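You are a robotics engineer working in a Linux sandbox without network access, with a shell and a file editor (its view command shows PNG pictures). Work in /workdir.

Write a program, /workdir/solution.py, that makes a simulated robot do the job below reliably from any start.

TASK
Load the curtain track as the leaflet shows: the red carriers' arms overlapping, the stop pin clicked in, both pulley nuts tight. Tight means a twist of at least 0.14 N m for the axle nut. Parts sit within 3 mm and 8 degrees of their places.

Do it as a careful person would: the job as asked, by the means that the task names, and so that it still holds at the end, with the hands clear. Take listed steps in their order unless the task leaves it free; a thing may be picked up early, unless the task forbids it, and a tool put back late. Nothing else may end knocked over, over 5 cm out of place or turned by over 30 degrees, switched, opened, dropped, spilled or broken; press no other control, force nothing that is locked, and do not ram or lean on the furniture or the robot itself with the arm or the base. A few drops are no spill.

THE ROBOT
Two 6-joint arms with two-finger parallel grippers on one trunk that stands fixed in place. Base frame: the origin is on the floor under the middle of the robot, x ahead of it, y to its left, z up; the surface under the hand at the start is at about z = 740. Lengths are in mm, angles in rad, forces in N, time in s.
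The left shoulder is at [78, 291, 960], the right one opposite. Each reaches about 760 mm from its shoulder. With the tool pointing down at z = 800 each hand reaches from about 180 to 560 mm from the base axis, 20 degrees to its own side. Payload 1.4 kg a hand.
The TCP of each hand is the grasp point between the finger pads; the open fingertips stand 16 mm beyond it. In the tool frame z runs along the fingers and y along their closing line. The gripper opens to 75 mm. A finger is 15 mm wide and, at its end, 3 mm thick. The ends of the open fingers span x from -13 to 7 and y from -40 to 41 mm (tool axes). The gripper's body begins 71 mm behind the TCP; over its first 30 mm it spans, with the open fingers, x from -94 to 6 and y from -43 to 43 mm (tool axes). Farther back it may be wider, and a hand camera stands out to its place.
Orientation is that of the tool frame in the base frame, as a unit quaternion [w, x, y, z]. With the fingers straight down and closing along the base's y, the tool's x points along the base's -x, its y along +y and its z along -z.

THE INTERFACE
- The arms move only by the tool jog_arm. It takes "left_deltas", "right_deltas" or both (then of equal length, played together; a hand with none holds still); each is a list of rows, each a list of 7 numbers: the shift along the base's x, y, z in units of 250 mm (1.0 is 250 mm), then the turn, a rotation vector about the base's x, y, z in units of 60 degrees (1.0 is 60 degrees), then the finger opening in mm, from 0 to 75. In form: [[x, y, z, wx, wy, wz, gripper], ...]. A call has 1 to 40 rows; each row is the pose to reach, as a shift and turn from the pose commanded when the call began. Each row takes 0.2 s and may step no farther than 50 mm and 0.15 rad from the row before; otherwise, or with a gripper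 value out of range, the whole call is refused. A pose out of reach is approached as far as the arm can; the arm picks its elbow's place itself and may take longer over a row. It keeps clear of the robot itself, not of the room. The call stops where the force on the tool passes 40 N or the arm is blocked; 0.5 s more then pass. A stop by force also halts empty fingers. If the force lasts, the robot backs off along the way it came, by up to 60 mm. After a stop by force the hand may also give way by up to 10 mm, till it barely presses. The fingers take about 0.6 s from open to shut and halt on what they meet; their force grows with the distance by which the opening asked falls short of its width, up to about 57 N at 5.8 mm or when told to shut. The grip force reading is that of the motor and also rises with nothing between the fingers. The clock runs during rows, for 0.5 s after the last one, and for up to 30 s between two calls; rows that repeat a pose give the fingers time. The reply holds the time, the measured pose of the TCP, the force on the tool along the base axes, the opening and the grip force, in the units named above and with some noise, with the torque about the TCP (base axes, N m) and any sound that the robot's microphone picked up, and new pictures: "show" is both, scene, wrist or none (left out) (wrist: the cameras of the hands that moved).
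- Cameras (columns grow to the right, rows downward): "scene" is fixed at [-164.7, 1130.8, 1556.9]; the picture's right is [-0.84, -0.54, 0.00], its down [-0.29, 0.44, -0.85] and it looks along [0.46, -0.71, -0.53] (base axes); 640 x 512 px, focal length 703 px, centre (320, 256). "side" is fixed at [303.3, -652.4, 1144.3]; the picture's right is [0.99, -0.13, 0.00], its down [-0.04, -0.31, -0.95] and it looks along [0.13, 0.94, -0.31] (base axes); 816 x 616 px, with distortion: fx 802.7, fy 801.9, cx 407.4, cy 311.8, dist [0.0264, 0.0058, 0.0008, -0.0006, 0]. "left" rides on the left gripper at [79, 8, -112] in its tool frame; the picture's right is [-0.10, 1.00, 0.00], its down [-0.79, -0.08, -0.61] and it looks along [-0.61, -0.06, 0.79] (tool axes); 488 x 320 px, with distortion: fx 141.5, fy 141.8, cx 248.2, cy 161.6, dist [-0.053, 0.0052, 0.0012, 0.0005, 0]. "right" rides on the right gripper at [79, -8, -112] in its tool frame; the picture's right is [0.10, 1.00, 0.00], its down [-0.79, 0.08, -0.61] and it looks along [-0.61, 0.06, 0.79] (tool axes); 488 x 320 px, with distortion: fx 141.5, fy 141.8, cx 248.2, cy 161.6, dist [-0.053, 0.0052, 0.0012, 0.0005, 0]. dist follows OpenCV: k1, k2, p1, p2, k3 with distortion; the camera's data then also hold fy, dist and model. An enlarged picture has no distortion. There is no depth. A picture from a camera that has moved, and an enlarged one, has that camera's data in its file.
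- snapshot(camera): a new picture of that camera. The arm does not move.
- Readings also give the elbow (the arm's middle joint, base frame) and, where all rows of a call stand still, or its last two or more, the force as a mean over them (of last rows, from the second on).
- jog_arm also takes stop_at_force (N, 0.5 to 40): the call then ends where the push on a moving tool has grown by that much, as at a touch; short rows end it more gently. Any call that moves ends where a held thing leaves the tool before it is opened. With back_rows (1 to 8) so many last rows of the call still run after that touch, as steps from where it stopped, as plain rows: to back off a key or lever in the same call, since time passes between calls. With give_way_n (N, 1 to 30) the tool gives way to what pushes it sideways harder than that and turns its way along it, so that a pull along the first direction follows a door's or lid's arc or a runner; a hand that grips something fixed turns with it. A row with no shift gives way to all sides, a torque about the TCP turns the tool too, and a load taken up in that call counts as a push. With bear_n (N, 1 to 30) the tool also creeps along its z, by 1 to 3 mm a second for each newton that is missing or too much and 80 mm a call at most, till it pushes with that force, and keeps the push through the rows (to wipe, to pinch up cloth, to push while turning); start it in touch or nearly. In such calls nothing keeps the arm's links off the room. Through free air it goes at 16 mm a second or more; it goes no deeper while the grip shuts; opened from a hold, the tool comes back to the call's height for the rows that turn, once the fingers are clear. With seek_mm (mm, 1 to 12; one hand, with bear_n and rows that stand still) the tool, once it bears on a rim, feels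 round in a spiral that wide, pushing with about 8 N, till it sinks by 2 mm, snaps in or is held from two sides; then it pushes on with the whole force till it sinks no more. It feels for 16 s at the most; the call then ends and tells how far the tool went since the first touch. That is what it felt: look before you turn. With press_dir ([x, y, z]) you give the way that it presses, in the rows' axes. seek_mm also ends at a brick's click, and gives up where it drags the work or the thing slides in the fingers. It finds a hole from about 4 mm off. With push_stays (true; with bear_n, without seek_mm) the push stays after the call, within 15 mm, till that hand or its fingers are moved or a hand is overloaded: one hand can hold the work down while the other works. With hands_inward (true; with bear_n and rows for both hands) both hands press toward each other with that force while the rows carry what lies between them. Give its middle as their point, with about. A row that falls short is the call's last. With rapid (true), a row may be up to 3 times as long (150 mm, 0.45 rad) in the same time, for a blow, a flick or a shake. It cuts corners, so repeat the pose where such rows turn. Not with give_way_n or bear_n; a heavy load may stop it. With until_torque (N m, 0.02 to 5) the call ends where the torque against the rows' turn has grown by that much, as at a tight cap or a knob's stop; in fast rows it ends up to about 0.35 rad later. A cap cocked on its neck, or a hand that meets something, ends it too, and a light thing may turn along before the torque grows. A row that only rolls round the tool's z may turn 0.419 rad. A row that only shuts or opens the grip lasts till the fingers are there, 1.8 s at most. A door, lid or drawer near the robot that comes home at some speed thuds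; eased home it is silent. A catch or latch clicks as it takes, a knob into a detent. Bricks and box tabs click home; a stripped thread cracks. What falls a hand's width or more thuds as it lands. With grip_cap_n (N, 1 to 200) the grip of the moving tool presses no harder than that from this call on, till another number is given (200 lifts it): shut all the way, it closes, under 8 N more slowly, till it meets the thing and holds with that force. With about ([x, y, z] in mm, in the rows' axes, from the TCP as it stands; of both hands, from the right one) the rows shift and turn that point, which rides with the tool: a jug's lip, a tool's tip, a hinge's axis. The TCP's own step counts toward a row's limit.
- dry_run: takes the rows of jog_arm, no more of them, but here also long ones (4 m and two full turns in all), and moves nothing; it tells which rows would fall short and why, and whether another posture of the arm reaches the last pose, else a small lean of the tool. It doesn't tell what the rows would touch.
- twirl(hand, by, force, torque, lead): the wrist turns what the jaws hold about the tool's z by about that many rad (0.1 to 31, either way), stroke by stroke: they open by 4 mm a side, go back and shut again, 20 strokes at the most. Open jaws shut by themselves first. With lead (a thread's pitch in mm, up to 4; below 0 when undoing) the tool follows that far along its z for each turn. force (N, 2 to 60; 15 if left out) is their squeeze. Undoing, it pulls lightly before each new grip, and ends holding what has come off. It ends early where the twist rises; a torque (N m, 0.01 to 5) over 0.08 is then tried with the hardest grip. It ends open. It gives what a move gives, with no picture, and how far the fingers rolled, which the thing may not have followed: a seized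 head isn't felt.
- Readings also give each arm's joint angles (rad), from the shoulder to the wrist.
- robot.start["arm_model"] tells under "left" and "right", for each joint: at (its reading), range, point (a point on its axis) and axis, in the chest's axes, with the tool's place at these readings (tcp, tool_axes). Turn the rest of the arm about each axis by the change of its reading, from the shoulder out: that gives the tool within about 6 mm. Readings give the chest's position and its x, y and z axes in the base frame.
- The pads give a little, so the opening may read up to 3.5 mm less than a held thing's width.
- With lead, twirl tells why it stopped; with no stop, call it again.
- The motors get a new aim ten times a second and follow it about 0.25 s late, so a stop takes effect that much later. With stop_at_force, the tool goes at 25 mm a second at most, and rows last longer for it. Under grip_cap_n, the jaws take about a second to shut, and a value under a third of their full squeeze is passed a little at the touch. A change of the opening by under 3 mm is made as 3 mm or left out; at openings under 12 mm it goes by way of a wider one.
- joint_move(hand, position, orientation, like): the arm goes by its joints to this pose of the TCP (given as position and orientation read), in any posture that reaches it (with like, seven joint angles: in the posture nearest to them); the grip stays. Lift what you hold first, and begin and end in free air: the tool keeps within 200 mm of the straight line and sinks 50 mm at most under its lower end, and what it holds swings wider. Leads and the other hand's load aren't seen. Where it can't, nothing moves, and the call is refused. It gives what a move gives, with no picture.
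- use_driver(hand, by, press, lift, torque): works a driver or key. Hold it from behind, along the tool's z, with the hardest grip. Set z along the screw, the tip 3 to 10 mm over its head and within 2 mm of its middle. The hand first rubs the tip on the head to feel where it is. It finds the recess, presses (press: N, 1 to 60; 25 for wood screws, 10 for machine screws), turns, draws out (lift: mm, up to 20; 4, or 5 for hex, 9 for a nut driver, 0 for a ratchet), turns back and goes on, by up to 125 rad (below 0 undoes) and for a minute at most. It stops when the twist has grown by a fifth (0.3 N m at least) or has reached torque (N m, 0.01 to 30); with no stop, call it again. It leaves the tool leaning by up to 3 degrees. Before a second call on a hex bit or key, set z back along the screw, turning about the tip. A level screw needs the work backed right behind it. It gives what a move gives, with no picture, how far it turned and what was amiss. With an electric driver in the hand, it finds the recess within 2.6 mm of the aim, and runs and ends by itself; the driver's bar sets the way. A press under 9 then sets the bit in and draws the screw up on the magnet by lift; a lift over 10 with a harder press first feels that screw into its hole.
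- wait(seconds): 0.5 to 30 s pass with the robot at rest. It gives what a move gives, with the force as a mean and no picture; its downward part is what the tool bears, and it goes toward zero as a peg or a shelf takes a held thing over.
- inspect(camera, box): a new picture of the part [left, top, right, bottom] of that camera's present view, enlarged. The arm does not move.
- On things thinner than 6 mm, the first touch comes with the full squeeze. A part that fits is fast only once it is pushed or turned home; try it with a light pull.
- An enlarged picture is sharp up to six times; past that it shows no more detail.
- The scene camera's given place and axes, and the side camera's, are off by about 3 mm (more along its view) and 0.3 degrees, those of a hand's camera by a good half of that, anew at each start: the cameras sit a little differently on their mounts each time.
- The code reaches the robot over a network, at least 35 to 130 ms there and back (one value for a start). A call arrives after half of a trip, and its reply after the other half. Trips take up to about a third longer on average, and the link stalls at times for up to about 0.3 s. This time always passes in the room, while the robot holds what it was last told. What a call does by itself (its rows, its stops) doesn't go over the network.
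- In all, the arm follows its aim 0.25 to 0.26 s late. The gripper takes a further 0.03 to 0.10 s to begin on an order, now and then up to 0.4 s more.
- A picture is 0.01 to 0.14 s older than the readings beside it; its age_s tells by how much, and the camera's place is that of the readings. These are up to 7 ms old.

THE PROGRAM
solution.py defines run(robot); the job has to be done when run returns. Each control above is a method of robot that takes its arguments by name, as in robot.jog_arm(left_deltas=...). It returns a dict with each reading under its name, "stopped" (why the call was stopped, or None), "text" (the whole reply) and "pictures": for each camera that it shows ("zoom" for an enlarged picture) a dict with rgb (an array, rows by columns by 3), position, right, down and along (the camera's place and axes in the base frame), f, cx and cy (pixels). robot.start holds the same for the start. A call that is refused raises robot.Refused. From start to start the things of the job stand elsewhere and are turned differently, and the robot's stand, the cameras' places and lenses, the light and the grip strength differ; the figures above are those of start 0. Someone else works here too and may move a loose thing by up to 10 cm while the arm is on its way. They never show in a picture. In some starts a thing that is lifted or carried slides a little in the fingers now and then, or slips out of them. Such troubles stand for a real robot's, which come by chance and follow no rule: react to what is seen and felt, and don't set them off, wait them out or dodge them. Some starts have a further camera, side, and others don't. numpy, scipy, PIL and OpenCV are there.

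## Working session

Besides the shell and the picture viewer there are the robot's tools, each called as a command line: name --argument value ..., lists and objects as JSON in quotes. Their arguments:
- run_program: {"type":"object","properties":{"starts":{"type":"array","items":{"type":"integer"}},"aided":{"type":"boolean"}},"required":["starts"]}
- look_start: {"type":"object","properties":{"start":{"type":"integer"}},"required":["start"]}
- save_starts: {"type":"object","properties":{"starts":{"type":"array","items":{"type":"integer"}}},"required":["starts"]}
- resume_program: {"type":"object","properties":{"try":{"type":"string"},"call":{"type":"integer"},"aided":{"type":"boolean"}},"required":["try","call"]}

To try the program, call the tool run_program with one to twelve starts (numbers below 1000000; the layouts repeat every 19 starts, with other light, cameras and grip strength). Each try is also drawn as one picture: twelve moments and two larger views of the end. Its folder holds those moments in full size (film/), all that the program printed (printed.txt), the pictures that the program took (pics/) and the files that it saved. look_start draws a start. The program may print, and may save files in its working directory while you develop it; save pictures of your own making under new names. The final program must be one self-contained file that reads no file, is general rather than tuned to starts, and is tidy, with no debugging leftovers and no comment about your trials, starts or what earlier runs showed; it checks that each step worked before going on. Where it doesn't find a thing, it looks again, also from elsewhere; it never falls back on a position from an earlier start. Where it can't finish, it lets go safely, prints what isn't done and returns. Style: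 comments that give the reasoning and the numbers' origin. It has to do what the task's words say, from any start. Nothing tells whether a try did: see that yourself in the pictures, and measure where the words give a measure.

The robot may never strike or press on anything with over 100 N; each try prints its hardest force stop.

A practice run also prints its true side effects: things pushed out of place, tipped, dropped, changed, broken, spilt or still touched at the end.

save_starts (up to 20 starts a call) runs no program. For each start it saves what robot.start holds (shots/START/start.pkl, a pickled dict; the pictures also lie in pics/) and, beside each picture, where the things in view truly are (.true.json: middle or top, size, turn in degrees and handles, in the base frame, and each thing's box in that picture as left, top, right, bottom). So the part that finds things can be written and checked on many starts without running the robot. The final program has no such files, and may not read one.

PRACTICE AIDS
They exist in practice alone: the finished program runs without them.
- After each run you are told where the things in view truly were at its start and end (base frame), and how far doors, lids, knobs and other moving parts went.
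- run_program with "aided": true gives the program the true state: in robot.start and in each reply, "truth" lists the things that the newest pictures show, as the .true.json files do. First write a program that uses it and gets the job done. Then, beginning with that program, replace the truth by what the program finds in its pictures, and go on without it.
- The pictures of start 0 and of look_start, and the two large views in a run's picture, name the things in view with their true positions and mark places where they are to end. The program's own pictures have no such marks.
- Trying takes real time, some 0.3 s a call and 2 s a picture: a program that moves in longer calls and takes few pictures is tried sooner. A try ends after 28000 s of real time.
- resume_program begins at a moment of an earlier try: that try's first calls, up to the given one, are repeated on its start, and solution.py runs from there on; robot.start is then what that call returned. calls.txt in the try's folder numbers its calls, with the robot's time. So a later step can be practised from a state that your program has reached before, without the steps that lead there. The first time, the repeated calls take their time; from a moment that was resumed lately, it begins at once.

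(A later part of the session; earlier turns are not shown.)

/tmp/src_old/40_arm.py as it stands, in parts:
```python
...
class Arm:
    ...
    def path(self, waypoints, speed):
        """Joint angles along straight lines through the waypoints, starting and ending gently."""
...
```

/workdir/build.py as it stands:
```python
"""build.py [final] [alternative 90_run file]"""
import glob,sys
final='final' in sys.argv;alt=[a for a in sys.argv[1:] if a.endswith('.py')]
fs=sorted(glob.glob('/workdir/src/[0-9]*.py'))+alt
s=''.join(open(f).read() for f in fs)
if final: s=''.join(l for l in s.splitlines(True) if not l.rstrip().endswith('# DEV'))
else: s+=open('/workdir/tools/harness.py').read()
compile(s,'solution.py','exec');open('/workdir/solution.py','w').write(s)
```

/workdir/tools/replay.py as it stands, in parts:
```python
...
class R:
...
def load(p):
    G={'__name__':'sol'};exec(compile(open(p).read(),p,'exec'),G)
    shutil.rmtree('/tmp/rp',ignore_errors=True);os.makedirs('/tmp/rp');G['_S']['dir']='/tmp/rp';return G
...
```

run_program --starts '[42,55,40,49,50,51]'

```text
start 42: the program ran to its end; ended at 23 s after 10 calls; force stops 0; side effects: none; picture: runs/025_start42/film.png
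truly, at the start (base frame, mm): curtain glider middle [418.0, 206.0, 767.0], turned -79.0 degrees; curtain glider middle [397.0, 80.0, 767.0], turned -70.0 degrees; curtain glider middle [393.0, -4.0, 767.0], turned -117.0 degrees; curtain glider middle [518.0, -4.0, 767.0], turned -74.0 degrees; master carrier middle [504.0, 393.0, 767.0], turned -78.0 degrees; master carrier middle [528.0, 203.0, 767.0], turned 69.0 degrees; curtain glider middle [493.0, 280.0, 767.0], turned -78.0 degrees; curtain glider middle [547.0, 87.0, 767.0], turned -58.0 degrees; curtain glider middle [470.0, -22.0, 767.0], turned -85.0 degrees; curtain glider middle [546.0, -145.0, 767.0], turned -112.0 degrees; cord pulley middle [617.0, 415.0, 747.0], turned -94.0 degrees; cord pulley middle [412.0, 496.0, 747.0], turned -53.0 degrees; stop pin middle [602.0, -130.0, 763.0], turned -90.0 degrees; axle nut middle [368.0, 352.0, 747.0], turned 179.0 degrees; axle nut middle [385.0, 408.0, 747.0], turned 177.0 degrees
truly, at the end (base frame, mm): curtain glider middle [418.0, 206.0, 767.0], turned -79.0 degrees; curtain glider middle [397.0, 80.0, 767.0], turned -70.0 degrees; curtain glider middle [393.0, -4.0, 767.0], turned -117.0 degrees; curtain glider middle [518.0, -4.0, 767.0], turned -74.0 degrees; master carrier middle [504.0, 393.0, 767.0], turned -78.0 degrees; master carrier middle [528.0, 203.0, 767.0], turned 69.0 degrees; curtain glider middle [493.0, 280.0, 767.0], turned -78.0 degrees; curtain glider middle [547.0, 87.0, 767.0], turned -58.0 degrees; curtain glider middle [470.0, -22.0, 767.0], turned -85.0 degrees; curtain glider middle [546.0, -145.0, 767.0], turned -112.0 degrees; cord pulley middle [617.0, 415.0, 747.0], turned -94.0 degrees; cord pulley middle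 [412.0, 496.0, 747.0], turned -53.0 degrees; stop pin middle [602.0, -130.0, 763.0], turned -90.0 degrees; axle nut middle [368.0, 352.0, 747.0], turned 179.0 degrees; axle nut middle [385.0, 408.0, 747.0], turned 177.0 degrees
Not done: runner 1 (a glider), runner 2 (a glider), runner 3 (a glider), runner 4 (a glider), runner 5 (a carrier), runner 6 (a carrier), runner 7 (a glider), runner 8 (a glider), runner 9 (a glider), runner 10 (a glider), stop pin, runners' places behind the pin, pulley 1, pulley 2, axle nut 1, axle nut 2, last check of the runners' places

    if self.sight_track(arm, views, first=not arm.calibrated):
       ~~~~~~~~~~~~~~~~^^^^^^^^^^^^^^^^^^^^^^^^^^^^^^^^^^^^^^
TypeError: Bench.sight_track() got an unexpected keyword argument 'first'

start 55: the program ran to its end; ended at 16 s after 10 calls; force stops 0; side effects: none; picture: runs/025_start55/film.png
truly, at the start (base frame, mm): curtain glider middle [380.0, 208.0, 767.0], turned -71.0 degrees; curtain glider middle [402.0, 105.0, 767.0], turned -95.0 degrees; curtain glider middle [388.0, 31.0, 767.0], turned -110.0 degrees; curtain glider middle [406.0, -82.0, 767.0], turned -84.0 degrees; master carrier middle [394.0, 285.0, 767.0], turned -93.0 degrees; master carrier middle [482.0, 286.0, 767.0], turned 115.0 degrees; curtain glider middle [455.0, 179.0, 767.0], turned -95.0 degrees; curtain glider middle [525.0, 153.0, 767.0], turned -97.0 degrees; curtain glider middle [572.0, 0.0, 767.0], turned -109.0 degrees; curtain glider middle [469.0, -45.0, 767.0], turned -78.0 degrees; cord pulley middle [483.0, 448.0, 747.0], turned -52.0 degrees; cord pulley middle [451.0, 562.0, 747.0], turned -56.0 degrees; stop pin middle [602.0, -80.0, 763.0], turned -90.0 degrees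; axle nut middle [372.0, 464.0, 747.0], turned 175.0 degrees; axle nut middle [388.0, 532.0, 747.0], turned -170.0 degrees
truly, at the end (base frame, mm): curtain glider middle [380.0, 208.0, 767.0], turned -71.0 degrees; curtain glider middle [402.0, 105.0, 767.0], turned -95.0 degrees; curtain glider middle [388.0, 31.0, 767.0], turned -110.0 degrees; curtain glider middle [406.0, -82.0, 767.0], turned -84.0 degrees; master carrier middle [394.0, 285.0, 767.0], turned -93.0 degrees; master carrier middle [482.0, 286.0, 767.0], turned 115.0 degrees; curtain glider middle [455.0, 179.0, 767.0], turned -95.0 degrees; curtain glider middle [525.0, 153.0, 767.0], turned -97.0 degrees; curtain glider middle [572.0, 0.0, 767.0], turned -109.0 degrees; curtain glider middle [469.0, -45.0, 767.0], turned -78.0 degrees; cord pulley middle [483.0, 448.0, 747.0], turned -52.0 degrees; cord pulley middle [451.0, 562.0, 747.0], turned -56.0 degrees; stop pin middle [602.0, -80.0, 763.0], turned -90.0 degrees; axle nut middle [372.0, 464.0, 747.0], turned 175.0 degrees; axle nut middle [388.0, 532.0, 747.0], turned -170.0 degrees
Not done: runner 1 (a glider), runner 2 (a glider), runner 3 (a glider), runner 4 (a glider), runner 5 (a carrier), runner 6 (a carrier), runner 7 (a glider), runner 8 (a glider), runner 9 (a glider), runner 10 (a glider), stop pin, runners' places behind the pin, pulley 1, pulley 2, axle nut 1, axle nut 2, last check of the runners' places

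    if self.sight_track(arm, views, first=not arm.calibrated):
       ~~~~~~~~~~~~~~~~^^^^^^^^^^^^^^^^^^^^^^^^^^^^^^^^^^^^^^
TypeError: Bench.sight_track() got an unexpected keyword argument 'first'

start 40: the program ran to its end; ended at 20 s after 10 calls; force stops 0; side effects: none; picture: runs/025_start40/film.png
truly, at the start (base frame, mm): curtain glider middle [429.0, 137.0, 767.0], turned -82.0 degrees; curtain glider middle [532.0, 101.0, 767.0], turned -109.0 degrees; curtain glider middle [381.0, 26.0, 767.0], turned -105.0 degrees; curtain glider middle [448.0, -150.0, 767.0], turned -112.0 degrees; master carrier middle [396.0, 274.0, 767.0], turned -98.0 degrees; master carrier middle [493.0, 264.0, 767.0], turned 90.0 degrees; curtain glider middle [508.0, 161.0, 767.0], turned -95.0 degrees; curtain glider middle [549.0, 18.0, 767.0], turned -79.0 degrees; curtain glider middle [456.0, -13.0, 767.0], turned -84.0 degrees; curtain glider middle [564.0, -76.0, 767.0], turned -109.0 degrees; cord pulley middle [565.0, 432.0, 747.0], turned -79.0 degrees; cord pulley middle [491.0, 412.0, 747.0], turned -68.0 degrees; stop pin middle [602.0, -130.0, 763.0], turned -90.0 degrees; axle nut middle [385.0, 395.0, 747.0], turned 164.0 degrees; axle nut middle [375.0, 471.0, 747.0], turned -161.0 degrees
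truly, at the end (base frame, mm): curtain glider middle [429.0, 137.0, 767.0], turned -82.0 degrees; curtain glider middle [532.0, 101.0, 767.0], turned -109.0 degrees; curtain glider middle [381.0, 26.0, 767.0], turned -105.0 degrees; curtain glider middle [448.0, -150.0, 767.0], turned -112.0 degrees; master carrier middle [396.0, 274.0, 767.0], turned -98.0 degrees; master carrier middle [493.0, 264.0, 767.0], turned 90.0 degrees; curtain glider middle [508.0, 161.0, 767.0], turned -95.0 degrees; curtain glider middle [549.0, 18.0, 767.0], turned -79.0 degrees; curtain glider middle [456.0, -13.0, 767.0], turned -84.0 degrees; curtain glider middle [564.0, -76.0, 767.0], turned -109.0 degrees; cord pulley middle [565.0, 432.0, 747.0], turned -79.0 degrees; cord pulley middle [491.0, 412.0, 747.0], turned -68.0 degrees; stop pin middle [602.0, -130.0, 763.0], turned -90.0 degrees; axle nut middle [385.0, 395.0, 747.0], turned 164.0 degrees; axle nut middle [375.0, 471.0, 747.0], turned -161.0 degrees
Not done: runner 1 (a glider), runner 2 (a glider), runner 3 (a glider), runner 4 (a glider), runner 5 (a carrier), runner 6 (a carrier), runner 7 (a glider), runner 8 (a glider), runner 9 (a glider), runner 10 (a glider), stop pin, runners' places behind the pin, pulley 1, pulley 2, axle nut 1, axle nut 2, last check of the runners' places

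    if self.sight_track(arm, views, first=not arm.calibrated):
       ~~~~~~~~~~~~~~~~^^^^^^^^^^^^^^^^^^^^^^^^^^^^^^^^^^^^^^
TypeError: Bench.sight_track() got an unexpected keyword argument 'first'

start 49: the program ran to its end; ended at 20 s after 10 calls; force stops 0; side effects: none; picture: runs/025_start49/film.png
truly, at the start (base frame, mm): curtain glider middle [431.0, 220.0, 767.0], turned -95.0 degrees; curtain glider middle [371.0, 209.0, 767.0], turned -103.0 degrees; curtain glider middle [526.0, 86.0, 767.0], turned -109.0 degrees; curtain glider middle [363.0, 61.0, 767.0], turned -95.0 degrees; master carrier middle [420.0, 321.0, 767.0], turned -79.0 degrees; master carrier middle [484.0, 280.0, 767.0], turned 83.0 degrees; curtain glider middle [435.0, 131.0, 767.0], turned -78.0 degrees; curtain glider middle [544.0, 12.0, 767.0], turned -111.0 degrees; curtain glider middle [604.0, -4.0, 767.0], turned -102.0 degrees; curtain glider middle [474.0, -81.0, 767.0], turned -103.0 degrees; cord pulley middle [490.0, 420.0, 747.0], turned -68.0 degrees; cord pulley middle [583.0, 554.0, 747.0], turned -114.0 degrees; stop pin middle [602.0, -130.0, 763.0], turned -90.0 degrees; axle nut middle [366.0, 382.0, 747.0], turned -175.0 degrees; axle nut middle [503.0, 556.0, 747.0], turned -146.0 degrees; curtain track leaflet middle [753.0, 203.0, 873.0], turned -91.0 degrees
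truly, at the end (base frame, mm): curtain glider middle [431.0, 220.0, 767.0], turned -95.0 degrees; curtain glider middle [371.0, 209.0, 767.0], turned -103.0 degrees; curtain glider middle [526.0, 86.0, 767.0], turned -109.0 degrees; curtain glider middle [363.0, 61.0, 767.0], turned -95.0 degrees; master carrier middle [420.0, 321.0, 767.0], turned -79.0 degrees; master carrier middle [484.0, 280.0, 767.0], turned 83.0 degrees; curtain glider middle [435.0, 131.0, 767.0], turned -78.0 degrees; curtain glider middle [544.0, 12.0, 767.0], turned -111.0 degrees; curtain glider middle [604.0, -4.0, 767.0], turned -102.0 degrees; curtain glider middle [474.0, -81.0, 767.0], turned -103.0 degrees; cord pulley middle [490.0, 420.0, 747.0], turned -68.0 degrees; cord pulley middle [583.0, 554.0, 747.0], turned -114.0 degrees; stop pin middle [602.0, -130.0, 763.0], turned -90.0 degrees; axle nut middle [366.0, 382.0, 747.0], turned -175.0 degrees; axle nut middle [503.0, 556.0, 747.0], turned -146.0 degrees
Not done: runner 1 (a glider), runner 2 (a glider), runner 3 (a glider), runner 4 (a glider), runner 5 (a carrier), runner 6 (a carrier), runner 7 (a glider), runner 8 (a glider), runner 9 (a glider), runner 10 (a glider), stop pin, runners' places behind the pin, pulley 1, pulley 2, axle nut 1, axle nut 2, last check of the runners' places

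    if self.sight_track(arm, views, first=not arm.calibrated):
       ~~~~~~~~~~~~~~~~^^^^^^^^^^^^^^^^^^^^^^^^^^^^^^^^^^^^^^
TypeError: Bench.sight_track() got an unexpected keyword argument 'first'

start 50: the program ran to its end; ended at 20 s after 10 calls; force stops 0; side effects: none; picture: runs/025_start50/film.png
truly, at the start (base frame, mm): curtain glider middle [450.0, 251.0, 767.0], turned -73.0 degrees; curtain glider middle [376.0, 124.0, 767.0], turned -80.0 degrees; curtain glider middle [424.0, 2.0, 767.0], turned -112.0 degrees; curtain glider middle [438.0, -145.0, 767.0], turned -82.0 degrees; master carrier middle [393.0, 294.0, 767.0], turned -102.0 degrees; master carrier middle [530.0, 206.0, 767.0], turned 72.0 degrees; curtain glider middle [426.0, 176.0, 767.0], turned -114.0 degrees; curtain glider middle [476.0, 80.0, 767.0], turned -116.0 degrees; curtain glider middle [532.0, 28.0, 767.0], turned -87.0 degrees; curtain glider middle [524.0, -118.0, 767.0], turned -58.0 degrees; cord pulley middle [554.0, 444.0, 747.0], turned -76.0 degrees; cord pulley middle [499.0, 522.0, 747.0], turned -62.0 degrees; stop pin middle [602.0, -130.0, 763.0], turned -90.0 degrees; axle nut middle [374.0, 372.0, 747.0], turned -180.0 degrees; axle nut middle [400.0, 464.0, 747.0], turned -171.0 degrees
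truly, at the end (base frame, mm): curtain glider middle [450.0, 251.0, 767.0], turned -73.0 degrees; curtain glider middle [376.0, 124.0, 767.0], turned -80.0 degrees; curtain glider middle [424.0, 2.0, 767.0], turned -112.0 degrees; curtain glider middle [438.0, -145.0, 767.0], turned -82.0 degrees; master carrier middle [393.0, 294.0, 767.0], turned -102.0 degrees; master carrier middle [530.0, 206.0, 767.0], turned 72.0 degrees; curtain glider middle [426.0, 176.0, 767.0], turned -114.0 degrees; curtain glider middle [476.0, 80.0, 767.0], turned -116.0 degrees; curtain glider middle [532.0, 28.0, 767.0], turned -87.0 degrees; curtain glider middle [524.0, -118.0, 767.0], turned -58.0 degrees; cord pulley middle [554.0, 444.0, 747.0], turned -76.0 degrees; cord pulley middle [499.0, 522.0, 747.0], turned -62.0 degrees; stop pin middle [602.0, -130.0, 763.0], turned -90.0 degrees; axle nut middle [374.0, 372.0, 747.0], turned -180.0 degrees; axle nut middle [400.0, 464.0, 747.0], turned -171.0 degrees
Not done: runner 1 (a glider), runner 2 (a glider), runner 3 (a glider), runner 4 (a glider), runner 5 (a carrier), runner 6 (a carrier), runner 7 (a glider), runner 8 (a glider), runner 9 (a glider), runner 10 (a glider), stop pin, runners' places behind the pin, pulley 1, pulley 2, axle nut 1, axle nut 2, last check of the runners' places

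    if self.sight_track(arm, views, first=not arm.calibrated):
       ~~~~~~~~~~~~~~~~^^^^^^^^^^^^^^^^^^^^^^^^^^^^^^^^^^^^^^
TypeError: Bench.sight_track() got an unexpected keyword argument 'first'

start 51: the program ran to its end; ended at 19 s after 10 calls; force stops 0; side effects: none; picture: runs/025_start51/film.png
truly, at the start (base frame, mm): curtain glider middle [384.0, 162.0, 767.0], turned -110.0 degrees; curtain glider middle [416.0, 55.0, 767.0], turned -105.0 degrees; curtain glider middle [401.0, 1.0, 767.0], turned -85.0 degrees; curtain glider middle [533.0, -60.0, 767.0], turned -61.0 degrees; master carrier middle [373.0, 317.0, 767.0], turned -105.0 degrees; master carrier middle [523.0, 245.0, 767.0], turned 102.0 degrees; curtain glider middle [429.0, 276.0, 767.0], turned -69.0 degrees; curtain glider middle [467.0, 150.0, 767.0], turned -81.0 degrees; curtain glider middle [482.0, 21.0, 767.0], turned -55.0 degrees; curtain glider middle [519.0, -112.0, 767.0], turned -81.0 degrees; cord pulley middle [522.0, 412.0, 747.0], turned -122.0 degrees; cord pulley middle [593.0, 538.0, 747.0], turned -114.0 degrees; stop pin middle [602.0, -130.0, 763.0], turned -90.0 degrees; axle nut middle [413.0, 396.0, 747.0], turned 152.0 degrees; axle nut middle [387.0, 516.0, 747.0], turned -171.0 degrees
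truly, at the end (base frame, mm): curtain glider middle [384.0, 162.0, 767.0], turned -110.0 degrees; curtain glider middle [416.0, 55.0, 767.0], turned -105.0 degrees; curtain glider middle [401.0, 1.0, 767.0], turned -85.0 degrees; curtain glider middle [533.0, -60.0, 767.0], turned -61.0 degrees; master carrier middle [373.0, 317.0, 767.0], turned -105.0 degrees; master carrier middle [523.0, 245.0, 767.0], turned 102.0 degrees; curtain glider middle [429.0, 276.0, 767.0], turned -69.0 degrees; curtain glider middle [467.0, 150.0, 767.0], turned -81.0 degrees; curtain glider middle [482.0, 21.0, 767.0], turned -55.0 degrees; curtain glider middle [519.0, -112.0, 767.0], turned -81.0 degrees; cord pulley middle [522.0, 412.0, 747.0], turned -122.0 degrees; cord pulley middle [593.0, 538.0, 747.0], turned -114.0 degrees; stop pin middle [602.0, -130.0, 763.0], turned -90.0 degrees; axle nut middle [413.0, 396.0, 747.0], turned 152.0 degrees; axle nut middle [387.0, 516.0, 747.0], turned -171.0 degrees
Not done: runner 1 (a glider), runner 2 (a glider), runner 3 (a glider), runner 4 (a glider), runner 5 (a carrier), runner 6 (a carrier), runner 7 (a glider), runner 8 (a glider), runner 9 (a glider), runner 10 (a glider), stop pin, runners' places behind the pin, pulley 1, pulley 2, axle nut 1, axle nut 2, last check of the runners' places

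    if self.sight_track(arm, views, first=not arm.calibrated):
       ~~~~~~~~~~~~~~~~^^^^^^^^^^^^^^^^^^^^^^^^^^^^^^^^^^^^^^
TypeError: Bench.sight_track() got an unexpected keyword argument 'first'
```

```bash
cd /workdir && sed -i 's/first=not arm.calibrated/wide=not arm.calibrated/' src/60_handling.py && python build.py && cat tools/replay.py | cut -c1-220; cat > tools/smoke.py <<'E'
"""replays the first calls of a recorded run through solution.py"""
import sys;sys.path.insert(0,'/workdir/tools')
from replay import *
import os,shutil
shutil.rmtree('/tmp/rp',ignore_errors=True);os.makedirs('/tmp/rp')
G=load('/workdir/solution.py');r=R('/workdir/runs/'+(sys.argv[1] if sys.argv[1:] else '020_start45'))
n=G['note']
class Stop(BaseException): pass
def note(*a,**k):
    n(*a,**k)
    if G['_S']['n']>int(sys.argv[2] if sys.argv[2:] else 42): raise Stop
G['note']=note
try: G['run'](r)
except Stop: pass
os.system('grep -v "  move\\|sight" /tmp/rp/dev.txt | tail -12 | cut -c1-150')
E
OMP_NUM_THREADS=1 python tools/smoke.py 2>&1 | tail -20 | cut -c1-200
```

```text
"""replay.py runs/NNN_startS [program]: runs the program against that try's recorded replies; output in /tmp/rp"""
import sys,pickle,glob,os,shutil,numpy as np
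from PIL import Image
class Done(BaseException): pass
class R:
    class Refused(Exception): pass
    def __init__(s,d):
        s.L=pickle.load(open(d+'/log.pkl','rb'));s.start=s.L[0][2];s.i=0
        s.pics=sorted((f for f in glob.glob(d+'/pics/*.png') if int(os.path.basename(f).split('_')[0])>0),key=lambda f:int(os.path.basename(f).split('_')[0]))
        n=sum(len(l[2].get('pictures',{})) for l in s.L[1:] if not isinstance(l[2],str));s.pics=s.pics[len(s.pics)-n:]
    def __getattr__(s,n):
        def call(**k):
            s.i+=1
            if s.i>=len(s.L) or s.L[s.i][0]!=n: raise Done(f'diverged at {s.i}: {n}')
            r=s.L[s.i][2]
            if isinstance(r,str): raise s.Refused(r)
            for c,p in r.get('pictures',{}).items(): p['rgb']=np.array(Image.open(s.pics.pop(0)).convert('RGB'))
            return r
        return call
def load(p):
    G={'__name__':'sol'};exec(compile(open(p).read(),p,'exec'),G)
    shutil.rmtree('/tmp/rp',ignore_errors=True);os.makedirs('/tmp/rp');G['_S']['dir']='/tmp/rp';return G
if __name__=='__main__':
    d=sys.argv[1];G=load(sys.argv[2] if len(sys.argv)>2 else '/workdir/solution.py')
    try: G['run'](R(d))
    except Done as e: print(e)
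    self.park(arm)
    ~~~~~~~~~^^^^^
  File "/workdir/solution.py", line 1104, in park
    self.travel(arm, self.rest(arm))
    ~~~~~~~~~~~^^^^^^^^^^^^^^^^^^^^^
  File "/workdir/solution.py", line 1096, in travel
    arm.move(*way, goal, opening=opening)
    ~~~~~~~~^^^^^^^^^^^^^^^^^^^^^^^^^^^^^
  File "/workdir/solution.py", line 847, in move
    self.send([q + lead + self.bearing(q, down) for q, lead in zip(rows, leads)], opening)
    ~~~~~~~~~^^^^^^^^^^^^^^^^^^^^^^^^^^^^^^^^^^^^^^^^^^^^^^^^^^^^^^^^^^^^^^^^^^^^^^^^^^^^^
  File "/workdir/solution.py", line 809, in send
    reply = self.robot.jog_arm(**{self.side + "_deltas": deltas}, **options)
  File "/workdir/solution.py", line 1671, in call
    try: r = getattr(s.r, n)(**k)
             ~~~~~~~~~~~~~~~^^^^^
  File "/workdir/tools/replay.py", line 14, in call
    if s.i>=len(s.L) or s.L[s.i][0]!=n: raise Done(f'diverged at {s.i}: {n}')
                                        ^^^^^^^^^^^^^^^^^^^^^^^^^^^^^^^^^^^^^
replay.Done: diverged at 29: jog_arm
```

```bash
cd /workdir && sed -i 's/except Stop: pass/except (Stop,Done): pass/' tools/smoke.py; grep -v "  move\|sight" /tmp/rp/dev.txt | tail -22 | cut -c1-110; cat > tools/summ.py <<'E'
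"""summ.py 026 -> one block per start"""
import sys,glob,re
for d in sorted(glob.glob('/workdir/runs/%s*'%sys.argv[1])):
    L=[l.split() for l in open(d+'/dev.txt') if re.match(r'\d+ \d+s',l)]
    print(d.split('/')[-1],' '.join(L[-1][1:]))
    for l in L:
        t=' '.join(l[2:])
        if l[2] in('FAILURE','JAM','DRAG','SET','REFUSED') or l[2]=='TEXT' and 'snap' not in t: print('   ',l[0],t[:130])
        if l[2]=='held':
            v=[float(x) for x in t[t.index('[')+1:t.index(']')].split()]
            if (max(map(abs,v[:3]))>2.5 or max(map(abs,v[3:5]))>5) or float(l[-3])<.5: print('   ',l[0],t)
        if l[2] in('part','sight') and float(l[-3])<.55: print('   ',l[0],t)
    print('    ',' '.join(' '.join(l[2:6]) for l in L if l[2] in('PIN','PULLEY')), 'snap' if any('snap' in l for l in L) else 'NO SNAP')
    last=[(a,b) for a,b in zip([l for l in L if l[2] in('STROKE','STEP')],[l for l in L if l[2] in('STROKE','STEP')][1:]) if a[2]=='STROKE' and b[2]=='STEP']
    print('    ',' | '.join(' '.join(x.replace('.0','') for x in a[3:-1]) for a,b in last))
E
```

```text
5 7s track scene [582.1 39.0] -0.00 0.67 
5 7s STEP runner 1 (a glider) 
7 17s mount right [1.4 -0.9 0.1 -0.0 0.0 0.0] 0.93 #1
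15 31s mount left [-1.7 -0.3 1.5 -0.0 -0.0 0.0] 0.81 #4
26 46s spot 8 [606.5 -135.6 743.8] -4.49 2.08 0.65 
26 46s spot 5 [435.0 229.5 739.9] -178.19 3.88 0.80 
26 46s spot 5 [544.2 242.4 739.7] -31.87 3.08 0.79 
26 46s spot 6 [514.7 381.7 739.3] -1.23 3.92 0.83 
26 46s spot 6 [501.7 524.8 738.8] -5.19 2.00 0.84 
26 46s spot 4 [495.9 68.0 739.7] 23.08 4.53 0.78 
26 46s spot 4 [423.7 68.1 739.4] -1.92 4.25 0.75 
26 46s spot 4 [512.8 151.9 739.9] 23.57 4.25 0.72 
26 46s spot 4 [418.9 135.3 739.8] -18.54 3.16 0.70 
26 46s spot 4 [371.9 53.0 739.3] 3.60 2.91 0.79 
26 46s spot 4 [569.3 -65.7 739.7] 30.86 2.91 0.72 
26 46s spot 4 [533.1 13.3 740.0] -27.32 2.84 0.71 
26 46s spot 4 [471.2 -161.6 738.7] 19.55 2.59 0.70 
26 46s spot 7 [429.2 364.3 739.7] 1.09 4.00 0.80 
26 46s spot 7 [405.0 418.3 738.5] -2.07 2.50 0.76 
26 46s TAKE left glider [512.8 151.9 740.0] 23.57 5.17 16.00 6.00 
28 58s STEP clearing the left hand 
29 58s END real 41 cpu 24 
```

run_program --starts '[42,55,40,49,50,51]'

```text
start 42: the program ran to its end; ended at 1592 s after 1201 calls; force stops 0; side effects: none; picture: runs/026_start42/film.png
truly, at the start (base frame, mm): curtain glider middle [418.0, 206.0, 767.0], turned -79.0 degrees; curtain glider middle [397.0, 80.0, 767.0], turned -70.0 degrees; curtain glider middle [393.0, -4.0, 767.0], turned -117.0 degrees; curtain glider middle [518.0, -4.0, 767.0], turned -74.0 degrees; master carrier middle [504.0, 393.0, 767.0], turned -78.0 degrees; master carrier middle [528.0, 203.0, 767.0], turned 69.0 degrees; curtain glider middle [493.0, 280.0, 767.0], turned -78.0 degrees; curtain glider middle [547.0, 87.0, 767.0], turned -58.0 degrees; curtain glider middle [470.0, -22.0, 767.0], turned -85.0 degrees; curtain glider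 middle [546.0, -145.0, 767.0], turned -112.0 degrees; cord pulley middle [617.0, 415.0, 747.0], turned -94.0 degrees; cord pulley middle [412.0, 496.0, 747.0], turned -53.0 degrees; stop pin middle [602.0, -130.0, 763.0], turned -90.0 degrees; axle nut middle [368.0, 352.0, 747.0], turned 179.0 degrees; axle nut middle [385.0, 408.0, 747.0], turned 177.0 degrees
truly, at the end (base frame, mm): curtain glider middle [576.0, 358.0, 808.0], turned -90.0 degrees; curtain glider middle [576.0, 297.0, 808.0], turned -89.0 degrees; curtain glider middle [577.0, 146.0, 808.0], turned -90.0 degrees; curtain glider middle [578.0, 177.0, 808.0], turned -90.0 degrees; master carrier middle [578.0, 247.0, 808.0], turned -89.0 degrees; master carrier middle [578.0, 227.0, 808.0], turned 90.0 degrees; curtain glider middle [577.0, 388.0, 808.0], turned -90.0 degrees; curtain glider middle [577.0, 328.0, 808.0], turned -89.0 degrees; curtain glider middle [578.0, 115.0, 808.0], turned -91.0 degrees; curtain glider middle [577.0, 85.0, 808.0], turned -91.0 degrees; cord pulley middle [629.0, 85.0, 788.0], turned 22.0 degrees; cord pulley middle [629.0, 375.0, 788.0], turned -69.0 degrees; stop pin middle [577.0, 66.0, 793.0], turned -33.0 degrees; axle nut middle [629.0, 85.0, 803.0], turned 174.0 degrees; axle nut middle [629.0, 375.0, 803.0], turned 128.0 degrees
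The curtain track is loaded.

start 55: the program ran to its end; ended at 1311 s after 1226 calls; force stops 0; side effects: none; picture: runs/026_start55/film.png
truly, at the start (base frame, mm): curtain glider middle [380.0, 208.0, 767.0], turned -71.0 degrees; curtain glider middle [402.0, 105.0, 767.0], turned -95.0 degrees; curtain glider middle [388.0, 31.0, 767.0], turned -110.0 degrees; curtain glider middle [406.0, -82.0, 767.0], turned -84.0 degrees; master carrier middle [394.0, 285.0, 767.0], turned -93.0 degrees; master carrier middle [482.0, 286.0, 767.0], turned 115.0 degrees; curtain glider middle [455.0, 179.0, 767.0], turned -95.0 degrees; curtain glider middle [525.0, 153.0, 767.0], turned -97.0 degrees; curtain glider middle [572.0, 0.0, 767.0], turned -109.0 degrees; curtain glider middle [469.0, -45.0, 767.0], turned -78.0 degrees; cord pulley middle [483.0, 448.0, 747.0], turned -52.0 degrees; cord pulley middle [451.0, 562.0, 747.0], turned -56.0 degrees; stop pin middle [602.0, -80.0, 763.0], turned -90.0 degrees; axle nut middle [372.0, 464.0, 747.0], turned 175.0 degrees; axle nut middle [388.0, 532.0, 747.0], turned -170.0 degrees
truly, at the end (base frame, mm): curtain glider middle [577.0, 438.0, 808.0], turned -94.0 degrees; curtain glider middle [576.0, 346.0, 808.0], turned -90.0 degrees; curtain glider middle [578.0, 227.0, 808.0], turned -90.0 degrees; curtain glider middle [578.0, 136.0, 808.0], turned -90.0 degrees; master carrier middle [577.0, 297.0, 808.0], turned -90.0 degrees; master carrier middle [578.0, 276.0, 808.0], turned 89.0 degrees; curtain glider middle [576.0, 406.0, 808.0], turned -90.0 degrees; curtain glider middle [577.0, 376.0, 808.0], turned -90.0 degrees; curtain glider middle [576.0, 196.0, 808.0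], turned -90.0 degrees; curtain glider middle [577.0, 166.0, 808.0], turned -90.0 degrees; cord pulley middle [628.0, 135.0, 788.0], turned -79.0 degrees; cord pulley middle [629.0, 425.0, 788.0], turned -55.0 degrees; stop pin middle [577.0, 116.0, 793.0], turned -49.0 degrees; axle nut middle [493.0, 137.0, 747.0], turned -137.0 degrees; axle nut middle [629.0, 425.0, 803.0], turned -157.0 degrees
stop pin: the pin did not pass the slot
axle nut 2: the nut did not catch its thread
axle nut 2: the left arm cannot follow its path
axle nut 2: the left arm cannot follow its path
axle nut 2: the left arm cannot follow its path
axle nut 2: the left arm cannot follow its path
Not done: axle nut 2, last check of the runners' places

start 40: the program ran to its end; ended at 1485 s after 1270 calls; force stops 0; side effects: none; picture: runs/026_start40/film.png
truly, at the start (base frame, mm): curtain glider middle [429.0, 137.0, 767.0], turned -82.0 degrees; curtain glider middle [532.0, 101.0, 767.0], turned -109.0 degrees; curtain glider middle [381.0, 26.0, 767.0], turned -105.0 degrees; curtain glider middle [448.0, -150.0, 767.0], turned -112.0 degrees; master carrier middle [396.0, 274.0, 767.0], turned -98.0 degrees; master carrier middle [493.0, 264.0, 767.0], turned 90.0 degrees; curtain glider middle [508.0, 161.0, 767.0], turned -95.0 degrees; curtain glider middle [549.0, 18.0, 767.0], turned -79.0 degrees; curtain glider middle [456.0, -13.0, 767.0], turned -84.0 degrees; curtain glider middle [564.0, -76.0, 767.0], turned -109.0 degrees; cord pulley middle [565.0, 432.0, 747.0], turned -79.0 degrees; cord pulley middle [491.0, 412.0, 747.0], turned -68.0 degrees; stop pin middle [602.0, -130.0, 763.0], turned -90.0 degrees; axle nut middle [385.0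, 395.0, 747.0], turned 164.0 degrees; axle nut middle [375.0, 471.0, 747.0], turned -161.0 degrees
truly, at the end (base frame, mm): curtain glider middle [577.0, 358.0, 808.0], turned -90.0 degrees; curtain glider middle [578.0, 327.0, 808.0], turned -90.0 degrees; curtain glider middle [576.0, 297.0, 808.0], turned -90.0 degrees; curtain glider middle [576.0, 84.0, 808.0], turned -91.0 degrees; master carrier middle [577.0, 247.0, 808.0], turned -89.0 degrees; master carrier middle [578.0, 226.0, 808.0], turned 89.0 degrees; curtain glider middle [577.0, 389.0, 808.0], turned -91.0 degrees; curtain glider middle [578.0, 177.0, 808.0], turned -91.0 degrees; curtain glider middle [577.0, 146.0, 808.0], turned -90.0 degrees; curtain glider middle [578.0, 115.0, 808.0], turned -90.0 degrees; cord pulley middle [629.0, 374.0, 788.0], turned -15.0 degrees; cord pulley middle [630.0, 84.0, 788.0], turned -57.0 degrees; stop pin middle [577.0, 66.0, 793.0], turned -31.0 degrees; axle nut middle [629.0, 85.0, 803.0], turned 161.0 degrees; axle nut middle [629.0, 375.0, 803.0], turned -139.0 degrees
runner 5 (a carrier): the carrier caught on the track's mouth
stop pin: the pin did not pass the slot
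The curtain track is loaded.

start 49: the program ran to its end; ended at 1584 s after 1266 calls; force stops 0; side effects: none; picture: runs/026_start49/film.png
truly, at the start (base frame, mm): curtain glider middle [431.0, 220.0, 767.0], turned -95.0 degrees; curtain glider middle [371.0, 209.0, 767.0], turned -103.0 degrees; curtain glider middle [526.0, 86.0, 767.0], turned -109.0 degrees; curtain glider middle [363.0, 61.0, 767.0], turned -95.0 degrees; master carrier middle [420.0, 321.0, 767.0], turned -79.0 degrees; master carrier middle [484.0, 280.0, 767.0], turned 83.0 degrees; curtain glider middle [435.0, 131.0, 767.0], turned -78.0 degrees; curtain glider middle [544.0, 12.0, 767.0], turned -111.0 degrees; curtain glider middle [604.0, -4.0, 767.0], turned -102.0 degrees; curtain glider middle [474.0, -81.0, 767.0], turned -103.0 degrees; cord pulley middle [490.0, 420.0, 747.0], turned -68.0 degrees; cord pulley middle [583.0, 554.0, 747.0], turned -114.0 degrees; stop pin middle [602.0, -130.0, 763.0], turned -90.0 degrees; axle nut middle [366.0, 382.0, 747.0], turned -175.0 degrees; axle nut middle [503.0, 556.0, 747.0], turned -146.0 degrees; curtain track leaflet middle [753.0, 203.0, 873.0], turned -91.0 degrees
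truly, at the end (base frame, mm): curtain glider middle [577.0, 389.0, 808.0], turned -92.0 degrees; curtain glider middle [576.0, 358.0, 808.0], turned -90.0 degrees; curtain glider middle [578.0, 297.0, 808.0], turned -90.0 degrees; curtain glider middle [577.0, 177.0, 808.0], turned -91.0 degrees; master carrier middle [577.0, 247.0, 808.0], turned -90.0 degrees; master carrier middle [577.0, 226.0, 808.0], turned 89.0 degrees; curtain glider middle [578.0, 328.0, 808.0], turned -89.0 degrees; curtain glider middle [577.0, 146.0, 808.0], turned -90.0 degrees; curtain glider middle [577.0, 115.0, 808.0], turned -91.0 degrees; curtain glider middle [576.0, 85.0, 808.0], turned -91.0 degrees; cord pulley middle [629.0, 85.0, 788.0], turned -83.0 degrees; cord pulley middle [629.0, 374.0, 788.0], turned -144.0 degrees; stop pin middle [577.0, 66.0, 793.0], turned -34.0 degrees; axle nut middle [629.0, 85.0, 803.0], turned -155.0 degrees; axle nut middle [629.0, 375.0, 803.0], turned -134.0 degrees
axle nut 1: the left arm was stopped: stopped in row 6 (left hand): the held thing left the tool; the commanded pose is now the measured one
axle nut 1: the nut did not catch its thread
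axle nut 1: the nut did not catch its thread
axle nut 2: a nut is no longer where it was
The curtain track is loaded.

start 50: the program ran to its end; ended at 1458 s after 1124 calls; force stops 0; side effects: none; picture: runs/026_start50/film.png
truly, at the start (base frame, mm): curtain glider middle [450.0, 251.0, 767.0], turned -73.0 degrees; curtain glider middle [376.0, 124.0, 767.0], turned -80.0 degrees; curtain glider middle [424.0, 2.0, 767.0], turned -112.0 degrees; curtain glider middle [438.0, -145.0, 767.0], turned -82.0 degrees; master carrier middle [393.0, 294.0, 767.0], turned -102.0 degrees; master carrier middle [530.0, 206.0, 767.0], turned 72.0 degrees; curtain glider middle [426.0, 176.0, 767.0], turned -114.0 degrees; curtain glider middle [476.0, 80.0, 767.0], turned -116.0 degrees; curtain glider middle [532.0, 28.0, 767.0], turned -87.0 degrees; curtain glider middle [524.0, -118.0, 767.0], turned -58.0 degrees; cord pulley middle [554.0, 444.0, 747.0], turned -76.0 degrees; cord pulley middle [499.0, 522.0, 747.0], turned -62.0 degrees; stop pin middle [602.0, -130.0, 763.0], turned -90.0 degrees; axle nut middle [374.0, 372.0, 747.0], turned -180.0 degrees; axle nut middle [400.0, 464.0, 747.0], turned -171.0 degrees
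truly, at the end (base frame, mm): curtain glider middle [576.0, 389.0, 808.0], turned -91.0 degrees; curtain glider middle [577.0, 328.0, 808.0], turned -90.0 degrees; curtain glider middle [577.0, 146.0, 808.0], turned -90.0 degrees; curtain glider middle [576.0, 85.0, 808.0], turned -90.0 degrees; master carrier middle [577.0, 247.0, 808.0], turned -90.0 degrees; master carrier middle [578.0, 226.0, 808.0], turned 89.0 degrees; curtain glider middle [576.0, 359.0, 808.0], turned -91.0 degrees; curtain glider middle [577.0, 297.0, 808.0], turned -91.0 degrees; curtain glider middle [577.0, 177.0, 808.0], turned -91.0 degrees; curtain glider middle [578.0, 116.0, 808.0], turned -90.0 degrees; cord pulley middle [629.0, 85.0, 788.0], turned -33.0 degrees; cord pulley middle [629.0, 375.0, 788.0], turned -42.0 degrees; stop pin middle [577.0, 66.0, 793.0], turned -33.0 degrees; axle nut middle [629.0, 85.0, 803.0], turned -177.0 degrees; axle nut middle [629.0, 375.0, 803.0], turned -137.0 degrees
runner 9 (a glider): the glider caught on the track's mouth
stop pin: the pin did not pass the slot
The curtain track is loaded.

start 51: the program ran to its end; ended at 1444 s after 1174 calls; force stops 0; side effects: none; picture: runs/026_start51/film.png
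truly, at the start (base frame, mm): curtain glider middle [384.0, 162.0, 767.0], turned -110.0 degrees; curtain glider middle [416.0, 55.0, 767.0], turned -105.0 degrees; curtain glider middle [401.0, 1.0, 767.0], turned -85.0 degrees; curtain glider middle [533.0, -60.0, 767.0], turned -61.0 degrees; master carrier middle [373.0, 317.0, 767.0], turned -105.0 degrees; master carrier middle [523.0, 245.0, 767.0], turned 102.0 degrees; curtain glider middle [429.0, 276.0, 767.0], turned -69.0 degrees; curtain glider middle [467.0, 150.0, 767.0], turned -81.0 degrees; curtain glider middle [482.0, 21.0, 767.0], turned -55.0 degrees; curtain glider middle [519.0, -112.0, 767.0], turned -81.0 degrees; cord pulley middle [522.0, 412.0, 747.0], turned -122.0 degrees; cord pulley middle [593.0, 538.0, 747.0], turned -114.0 degrees; stop pin middle [602.0, -130.0, 763.0], turned -90.0 degrees; axle nut middle [413.0, 396.0, 747.0], turned 152.0 degrees; axle nut middle [387.0, 516.0, 747.0], turned -171.0 degrees
truly, at the end (base frame, mm): curtain glider middle [576.0, 359.0, 808.0], turned -90.0 degrees; curtain glider middle [578.0, 297.0, 808.0], turned -90.0 degrees; curtain glider middle [578.0, 146.0, 808.0], turned -90.0 degrees; curtain glider middle [577.0, 115.0, 808.0], turned -90.0 degrees; master carrier middle [578.0, 247.0, 808.0], turned -89.0 degrees; master carrier middle [578.0, 227.0, 808.0], turned 90.0 degrees; curtain glider middle [576.0, 389.0, 808.0], turned -90.0 degrees; curtain glider middle [577.0, 328.0, 808.0], turned -90.0 degrees; curtain glider middle [577.0, 176.0, 808.0], turned -89.0 degrees; curtain glider middle [578.0, 84.0, 808.0], turned -91.0 degrees; cord pulley middle [629.0, 85.0, 788.0], turned -143.0 degrees; cord pulley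 middle [629.0, 375.0, 788.0], turned -129.0 degrees; stop pin middle [577.0, 66.0, 793.0], turned -34.0 degrees; axle nut middle [629.0, 85.0, 803.0], turned 160.0 degrees; axle nut middle [629.0, 375.0, 803.0], turned -142.0 degrees
axle nut 2: the nut did not catch its thread
The curtain track is loaded.
```

```bash
cd /workdir && cp solution.py /tmp/solution_026.py && python tools/summ.py 026 | cut -c1-170
```

```text
026_start40 1485s END real 1931 cpu 265
    66 JAM
    419 FAILURE the carrier caught on the track's mouth
    746 FAILURE the pin did not pass the slot
     PIN [-0.0 20.8 33.1] PULLEY [52.0 330.3 39.6] PULLEY [52.0 40.1 39.9] snap
     [35 17 19 7 28] | [18 10 26 24 35]
026_start42 1592s END real 1985 cpu 297
    541 SET DOWN [500.7 -13.6 740.0] -179.65
    563 sight left [0.8 -0.5 1.3 0.2 0.1 -0.0] 0.43 878 #272
    565 sight left [0.1 0.5 0.6 0.0 0.1 0.1] 0.18 895 #274
    712 DRAG -45 [-15.3 26.6 0.0] 11.16
    717 sight left [0.8 6.7 -0.5 -1.0 -0.1 0.5] 0.53 312 #357
    747 SET DOWN [498.0 436.4 740.0] 135.35
    811 sight left [0.9 -6.2 -2.5 1.0 -0.0 -0.5] 0.38 269 #390
    826 sight left [0.5 -0.5 0.2 0.2 -0.1 -0.3] 0.50 405 #400
    833 sight left [3.0 0.7 -2.3 -0.0 0.7 0.1] 0.53 422 #404
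     PIN [0.0 21.1 33.1] PULLEY [52.0 330.0 39.9] PULLEY [51.9 39.9 40.1] snap
     [33 37] | [50 42]
026_start49 1584s END real 1921 cpu 266
    37 sight left [2.7 0.2 1.1 -0.0 0.4 -0.1] 0.51 1123 #13
    220 JAM
    538 held [-0.2 -3.0 -0.6 -3.8 0.2 0.4] 0.81 194 #260
    708 sight left [-17.9 -11.3 -10.4 1.5 -2.2 -0.8] 0.50 97 #356
    782 TEXT stopped in row 6 (left hand): the held thing left the tool; the commanded pose is now the measured one
    782 FAILURE the left arm was stopped: stopped in row 6 (left hand): the held thing left the tool; the commanded pose is now the measur
    830 FAILURE the nut did not catch its thread
    855 FAILURE the nut did not catch its thread
    993 part [0.8 0.3 0.0 0.0 -0.0 0.0] 0.00 115 #443
    993 FAILURE a nut is no longer where it was
     PIN [0.1 21.0 32.9] PULLEY [51.9 329.7 39.7] PULLEY [51.8 39.6 39.7] snap
     [4 -1 7 5 10 10 17 25 22 39 19 16 10 24 33] | [24 27 37]
026_start50 1458s END real 1823 cpu 248
    471 SET DOWN [497.5 -11.3 740.0] -0.22
    501 FAILURE the glider caught on the track's mouth
    610 FAILURE the pin did not pass the slot
     PIN [0.1 20.9 33.1] PULLEY [52.0 330.4 39.5] PULLEY [52.0 39.9 39.6] snap
     [28 20 8 11 27] | [6 2 9 13 12 13 17 21 31 32]
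026_start51 1444s END real 1832 cpu 246
    68 JAM
    155 JAM
    161 JAM
    231 JAM
    552 held [0.8 -0.3 3.6 0.1 0.5 -0.2] 0.84 203 #276
    948 FAILURE the nut did not catch its thread
     PIN [-0.0 21.1 32.9] PULLEY [51.9 329.9 39.8] PULLEY [52.0 40.3 39.7] snap
     [5 2 3 6 2 7 12 14 23 25 32 24 21 8 16 39] | [18 9 23 16 28 28]
026_start55 1311s END real 1757 cpu 257
    749 FAILURE the pin did not pass the slot
    892 sight left [-0.0 0.0 -0.0 -0.0 -0.0 0.0] 0.21 466 #403
    1107 sight left [-2.7 -0.9 2.3 0.0 -0.2 0.3] 0.54 497 #441
    1111 TEXT stopped in row 13 (left hand): the held thing left the tool; the commanded pose is now the measured one
    1115 TEXT stopped in row 9 (left hand): the held thing left the tool; the commanded pose is now the measured one
    1119 TEXT stopped in row 8 (left hand): the held thing left the tool; the commanded pose is now the measured one
    1123 TEXT stopped in row 13 (left hand): the held thing left the tool; the commanded pose is now the measured one
    1194 FAILURE the nut did not catch its thread
    1199 FAILURE the left arm cannot follow its path
    1204 FAILURE the left arm cannot follow its path
    1209 FAILURE the left arm cannot follow its path
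    1213 FAILURE the left arm cannot follow its path
    1214 SET DOWN [496.5 131.1 740.0] 44.91
     PIN [0.2 21.1 32.9] PULLEY [52.0 330.0 39.4] PULLEY [51.9 39.8 39.3] snap
     [18 11 54 35]
```

```bash
cd /workdir && cat > tools/seg.sh <<'E'
#!/bin/bash
# seg.sh 026_55 from to [exclude]
awk -v a=$2 -v b=$3 '$1>=a && $1<=b' /workdir/runs/${1/_/_start}/dev.txt | grep -v "${4:-sight\|held}" | cut -d' ' -f1,3- | cut -c1-100
E
chmod +x tools/seg.sh; tools/seg.sh 026_55 1170 1204; echo; tools/seg.sh 026_49 774 783 sight;  tools/seg.sh 026_49 815 875 "sight\|held\|aim"; echo; tools/seg.sh 026_51 935 970 "sight\|held\|aim"
```

```text
1176   aim 7 [-4.7 0.6 -5.5] [0.7 -0.4 0.7] 
1178 AT [47.2 40.6 66.4] [-2.9 0.1] -6.07 
1186   aim 7 [-8.7 2.2 -1.5] [-4.0 0.7 -0.1] 
1188 AT [44.7 39.5 69.2] [-0.1 -0.3] -5.33 
1189   move 4 [-2.3 0.1 4.6] [-1.5 0.7 1.0] 
1191 AT [50.1 38.2 67.4] [-0.8 0.4] -5.50 
1192   move 19 [-0.4 5.0 2.8] [-3.9 1.2 3.8] 
1194 AT [51.1 44.0 66.9] [0.2 -0.4] -78.95 
1194 FAILURE the nut did not catch its thread 
1195   fingers 0 25.00 
1197 AT [51.1 44.0 67.1] [0.2 -0.3] -78.91 
1198   move 3 [-2.4 0.5 -2.7] [1.0 0.2 -0.5] 
1199   move 9 [-3.3 3.1 -4.3] [-0.2 0.2 -0.4] 
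1199 FAILURE the left arm cannot follow its path 
1200   fingers 0 25.00 
1202 AT [44.9 44.1 75.2] [1.5 -0.0] -42.72 
1203   move 2 [-6.2 1.8 -8.4] [-0.6 1.0 -1.7] 
1204   move 4 [-4.9 2.5 -4.0] [-2.0 1.1 0.0] 
1204 FAILURE the left arm cannot follow its path 

775 part [-0.2 0.2 0.1 -0.0 0.0 3.2] 0.89 110 #387
776   move 3 [-2.9 0.1 0.0] [-1.8 -0.5 0.7] 
777   move 5 [-2.3 -0.4 -1.6] [-0.7 -0.3 1.6] 
779 part [-0.1 -0.6 -0.3 -0.1 0.1 1.6] 0.83 162 #389
780   aim 1 [-1.1 -0.8 -0.5] [0.1 0.4 -0.4] 
781   fingers 0 25.00 
782 TEXT stopped in row 6 (left hand): the held thing left the tool; the commanded pose is now the m
782 FAILURE the left arm was stopped: stopped in row 6 (left hand): the held thing left the tool; th
783   fingers 0 0.00 
815 AT [-78.2 509.3 68.4] [0.0 0.5] 5.45 
816   move 3 [-1.9 -1.0 -1.1] [-0.4 1.2 -1.1] 
817   move 10 [-2.6 0.3 -5.3] [-1.8 0.0 0.3] 
818   move 9 [-1.1 -0.5 -1.0] [-2.7 0.1 -0.8] 
820 AT [51.3 328.4 80.6] [0.2 0.6] 26.45 
821   move 3 [-1.3 -0.7 -1.6] [-2.2 0.8 -0.1] 
824 AT [51.4 329.5 70.2] [-0.4 0.6] 27.79 
825   move 3 [2.3 0.4 3.4] [1.8 0.0 2.2] 
827 AT [55.0 330.8 67.2] [-0.0 0.0] 26.21 
828   move 25 [4.2 -4.2 3.8] [1.5 -0.4 3.0] 
830 AT [57.2 326.0 67.4] [-0.6 -0.5] -78.28 
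830 FAILURE the nut did not catch its thread 
831   fingers 0 25.00 
833 AT [57.1 326.1 67.7] [-0.6 -0.4] -78.18 
834   move 3 [1.0 0.4 1.3] [-1.0 -0.9 -0.8] 
835   move 11 [-3.1 -0.8 -2.2] [0.7 -0.1 -0.5] 
836   move 9 [-0.7 -0.5 -0.9] [-3.0 -0.1 -0.6] 
838 AT [51.6 328.4 81.0] [0.1 0.1] 26.30 
839   move 3 [-2.2 -1.5 -0.8] [-0.6 0.0 -0.5] 
849 AT [52.9 330.1 71.6] [-0.6 -0.2] 26.72 
850   move 4 [1.8 0.1 3.5] [-0.6 -1.2 0.9] 
852 AT [54.0 330.6 67.1] [-0.1 0.1] 26.34 
853   move 26 [3.7 -3.8 3.4] [-1.7 -1.1 3.4] 
855 AT [56.8 326.3 67.4] [-0.4 -0.7] -78.46 
855 FAILURE the nut did not catch its thread 
856   fingers 0 25.00 
858 AT [57.9 325.8 67.5] [-0.4 -1.2] -78.54 
859   move 3 [-2.6 -0.7 -8.5] [-0.3 -0.4 -1.1] 
860   move 11 [-1.1 0.9 1.0] [-0.6 0.0 -0.1] 
861   move 9 [-1.0 -0.0 -1.5] [-2.3 0.4 -0.6] 
863 AT [51.3 329.2 80.7] [0.1 0.0] 26.33 
864   move 3 [-1.2 -1.0 -2.2] [-0.1 -0.1 0.7] 
868 AT [51.3 329.8 69.3] [0.3 -0.0] 26.59 
869   move 3 [0.4 0.3 0.1] [0.3 0.1 4.0] 
871 AT [52.1 330.0 62.6] [0.1 0.1] 26.24 
872   move 25 [-0.4 -0.3 -0.8] [0.3 0.6 2.6] 
874 AT [51.7 330.5 62.7] [-0.0 0.1] -77.65 
875   fingers 38.00 37.80 

942 AT [51.8 40.4 72.6] [1.6 -0.7] 9.12 
943   move 4 [3.4 -1.7 3.9] [-1.0 -0.7 0.5] 
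945 AT [55.2 37.5 66.0] [-0.1 -0.5] 9.60 
946   move 19 [2.5 -5.3 1.8] [-2.2 -0.1 3.4] 
948 AT [55.8 34.9 67.6] [-1.4 0.1] -64.87 
948 FAILURE the nut did not catch its thread 
949   fingers 0 24.60 
951 AT [55.1 35.2 68.0] [-1.1 0.0] -64.60 
952   move 3 [-0.1 -0.3 -2.9] [-0.3 0.2 -1.2] 
953   move 9 [-0.8 0.7 -6.2] [1.3 -0.5 -0.9] 
954   move 7 [-0.5 0.3 -2.2] [-3.5 2.1 -0.3] 
956 AT [49.0 41.3 76.6] [0.9 -0.0] 9.73 
957   move 2 [-1.4 1.3 -3.3] [1.1 -0.6 0.1] 
964 AT [49.8 40.9 67.2] [2.0 -0.0] 10.43 
968 AT [48.8 42.0 66.1] [2.9 -0.4] 10.74 
```

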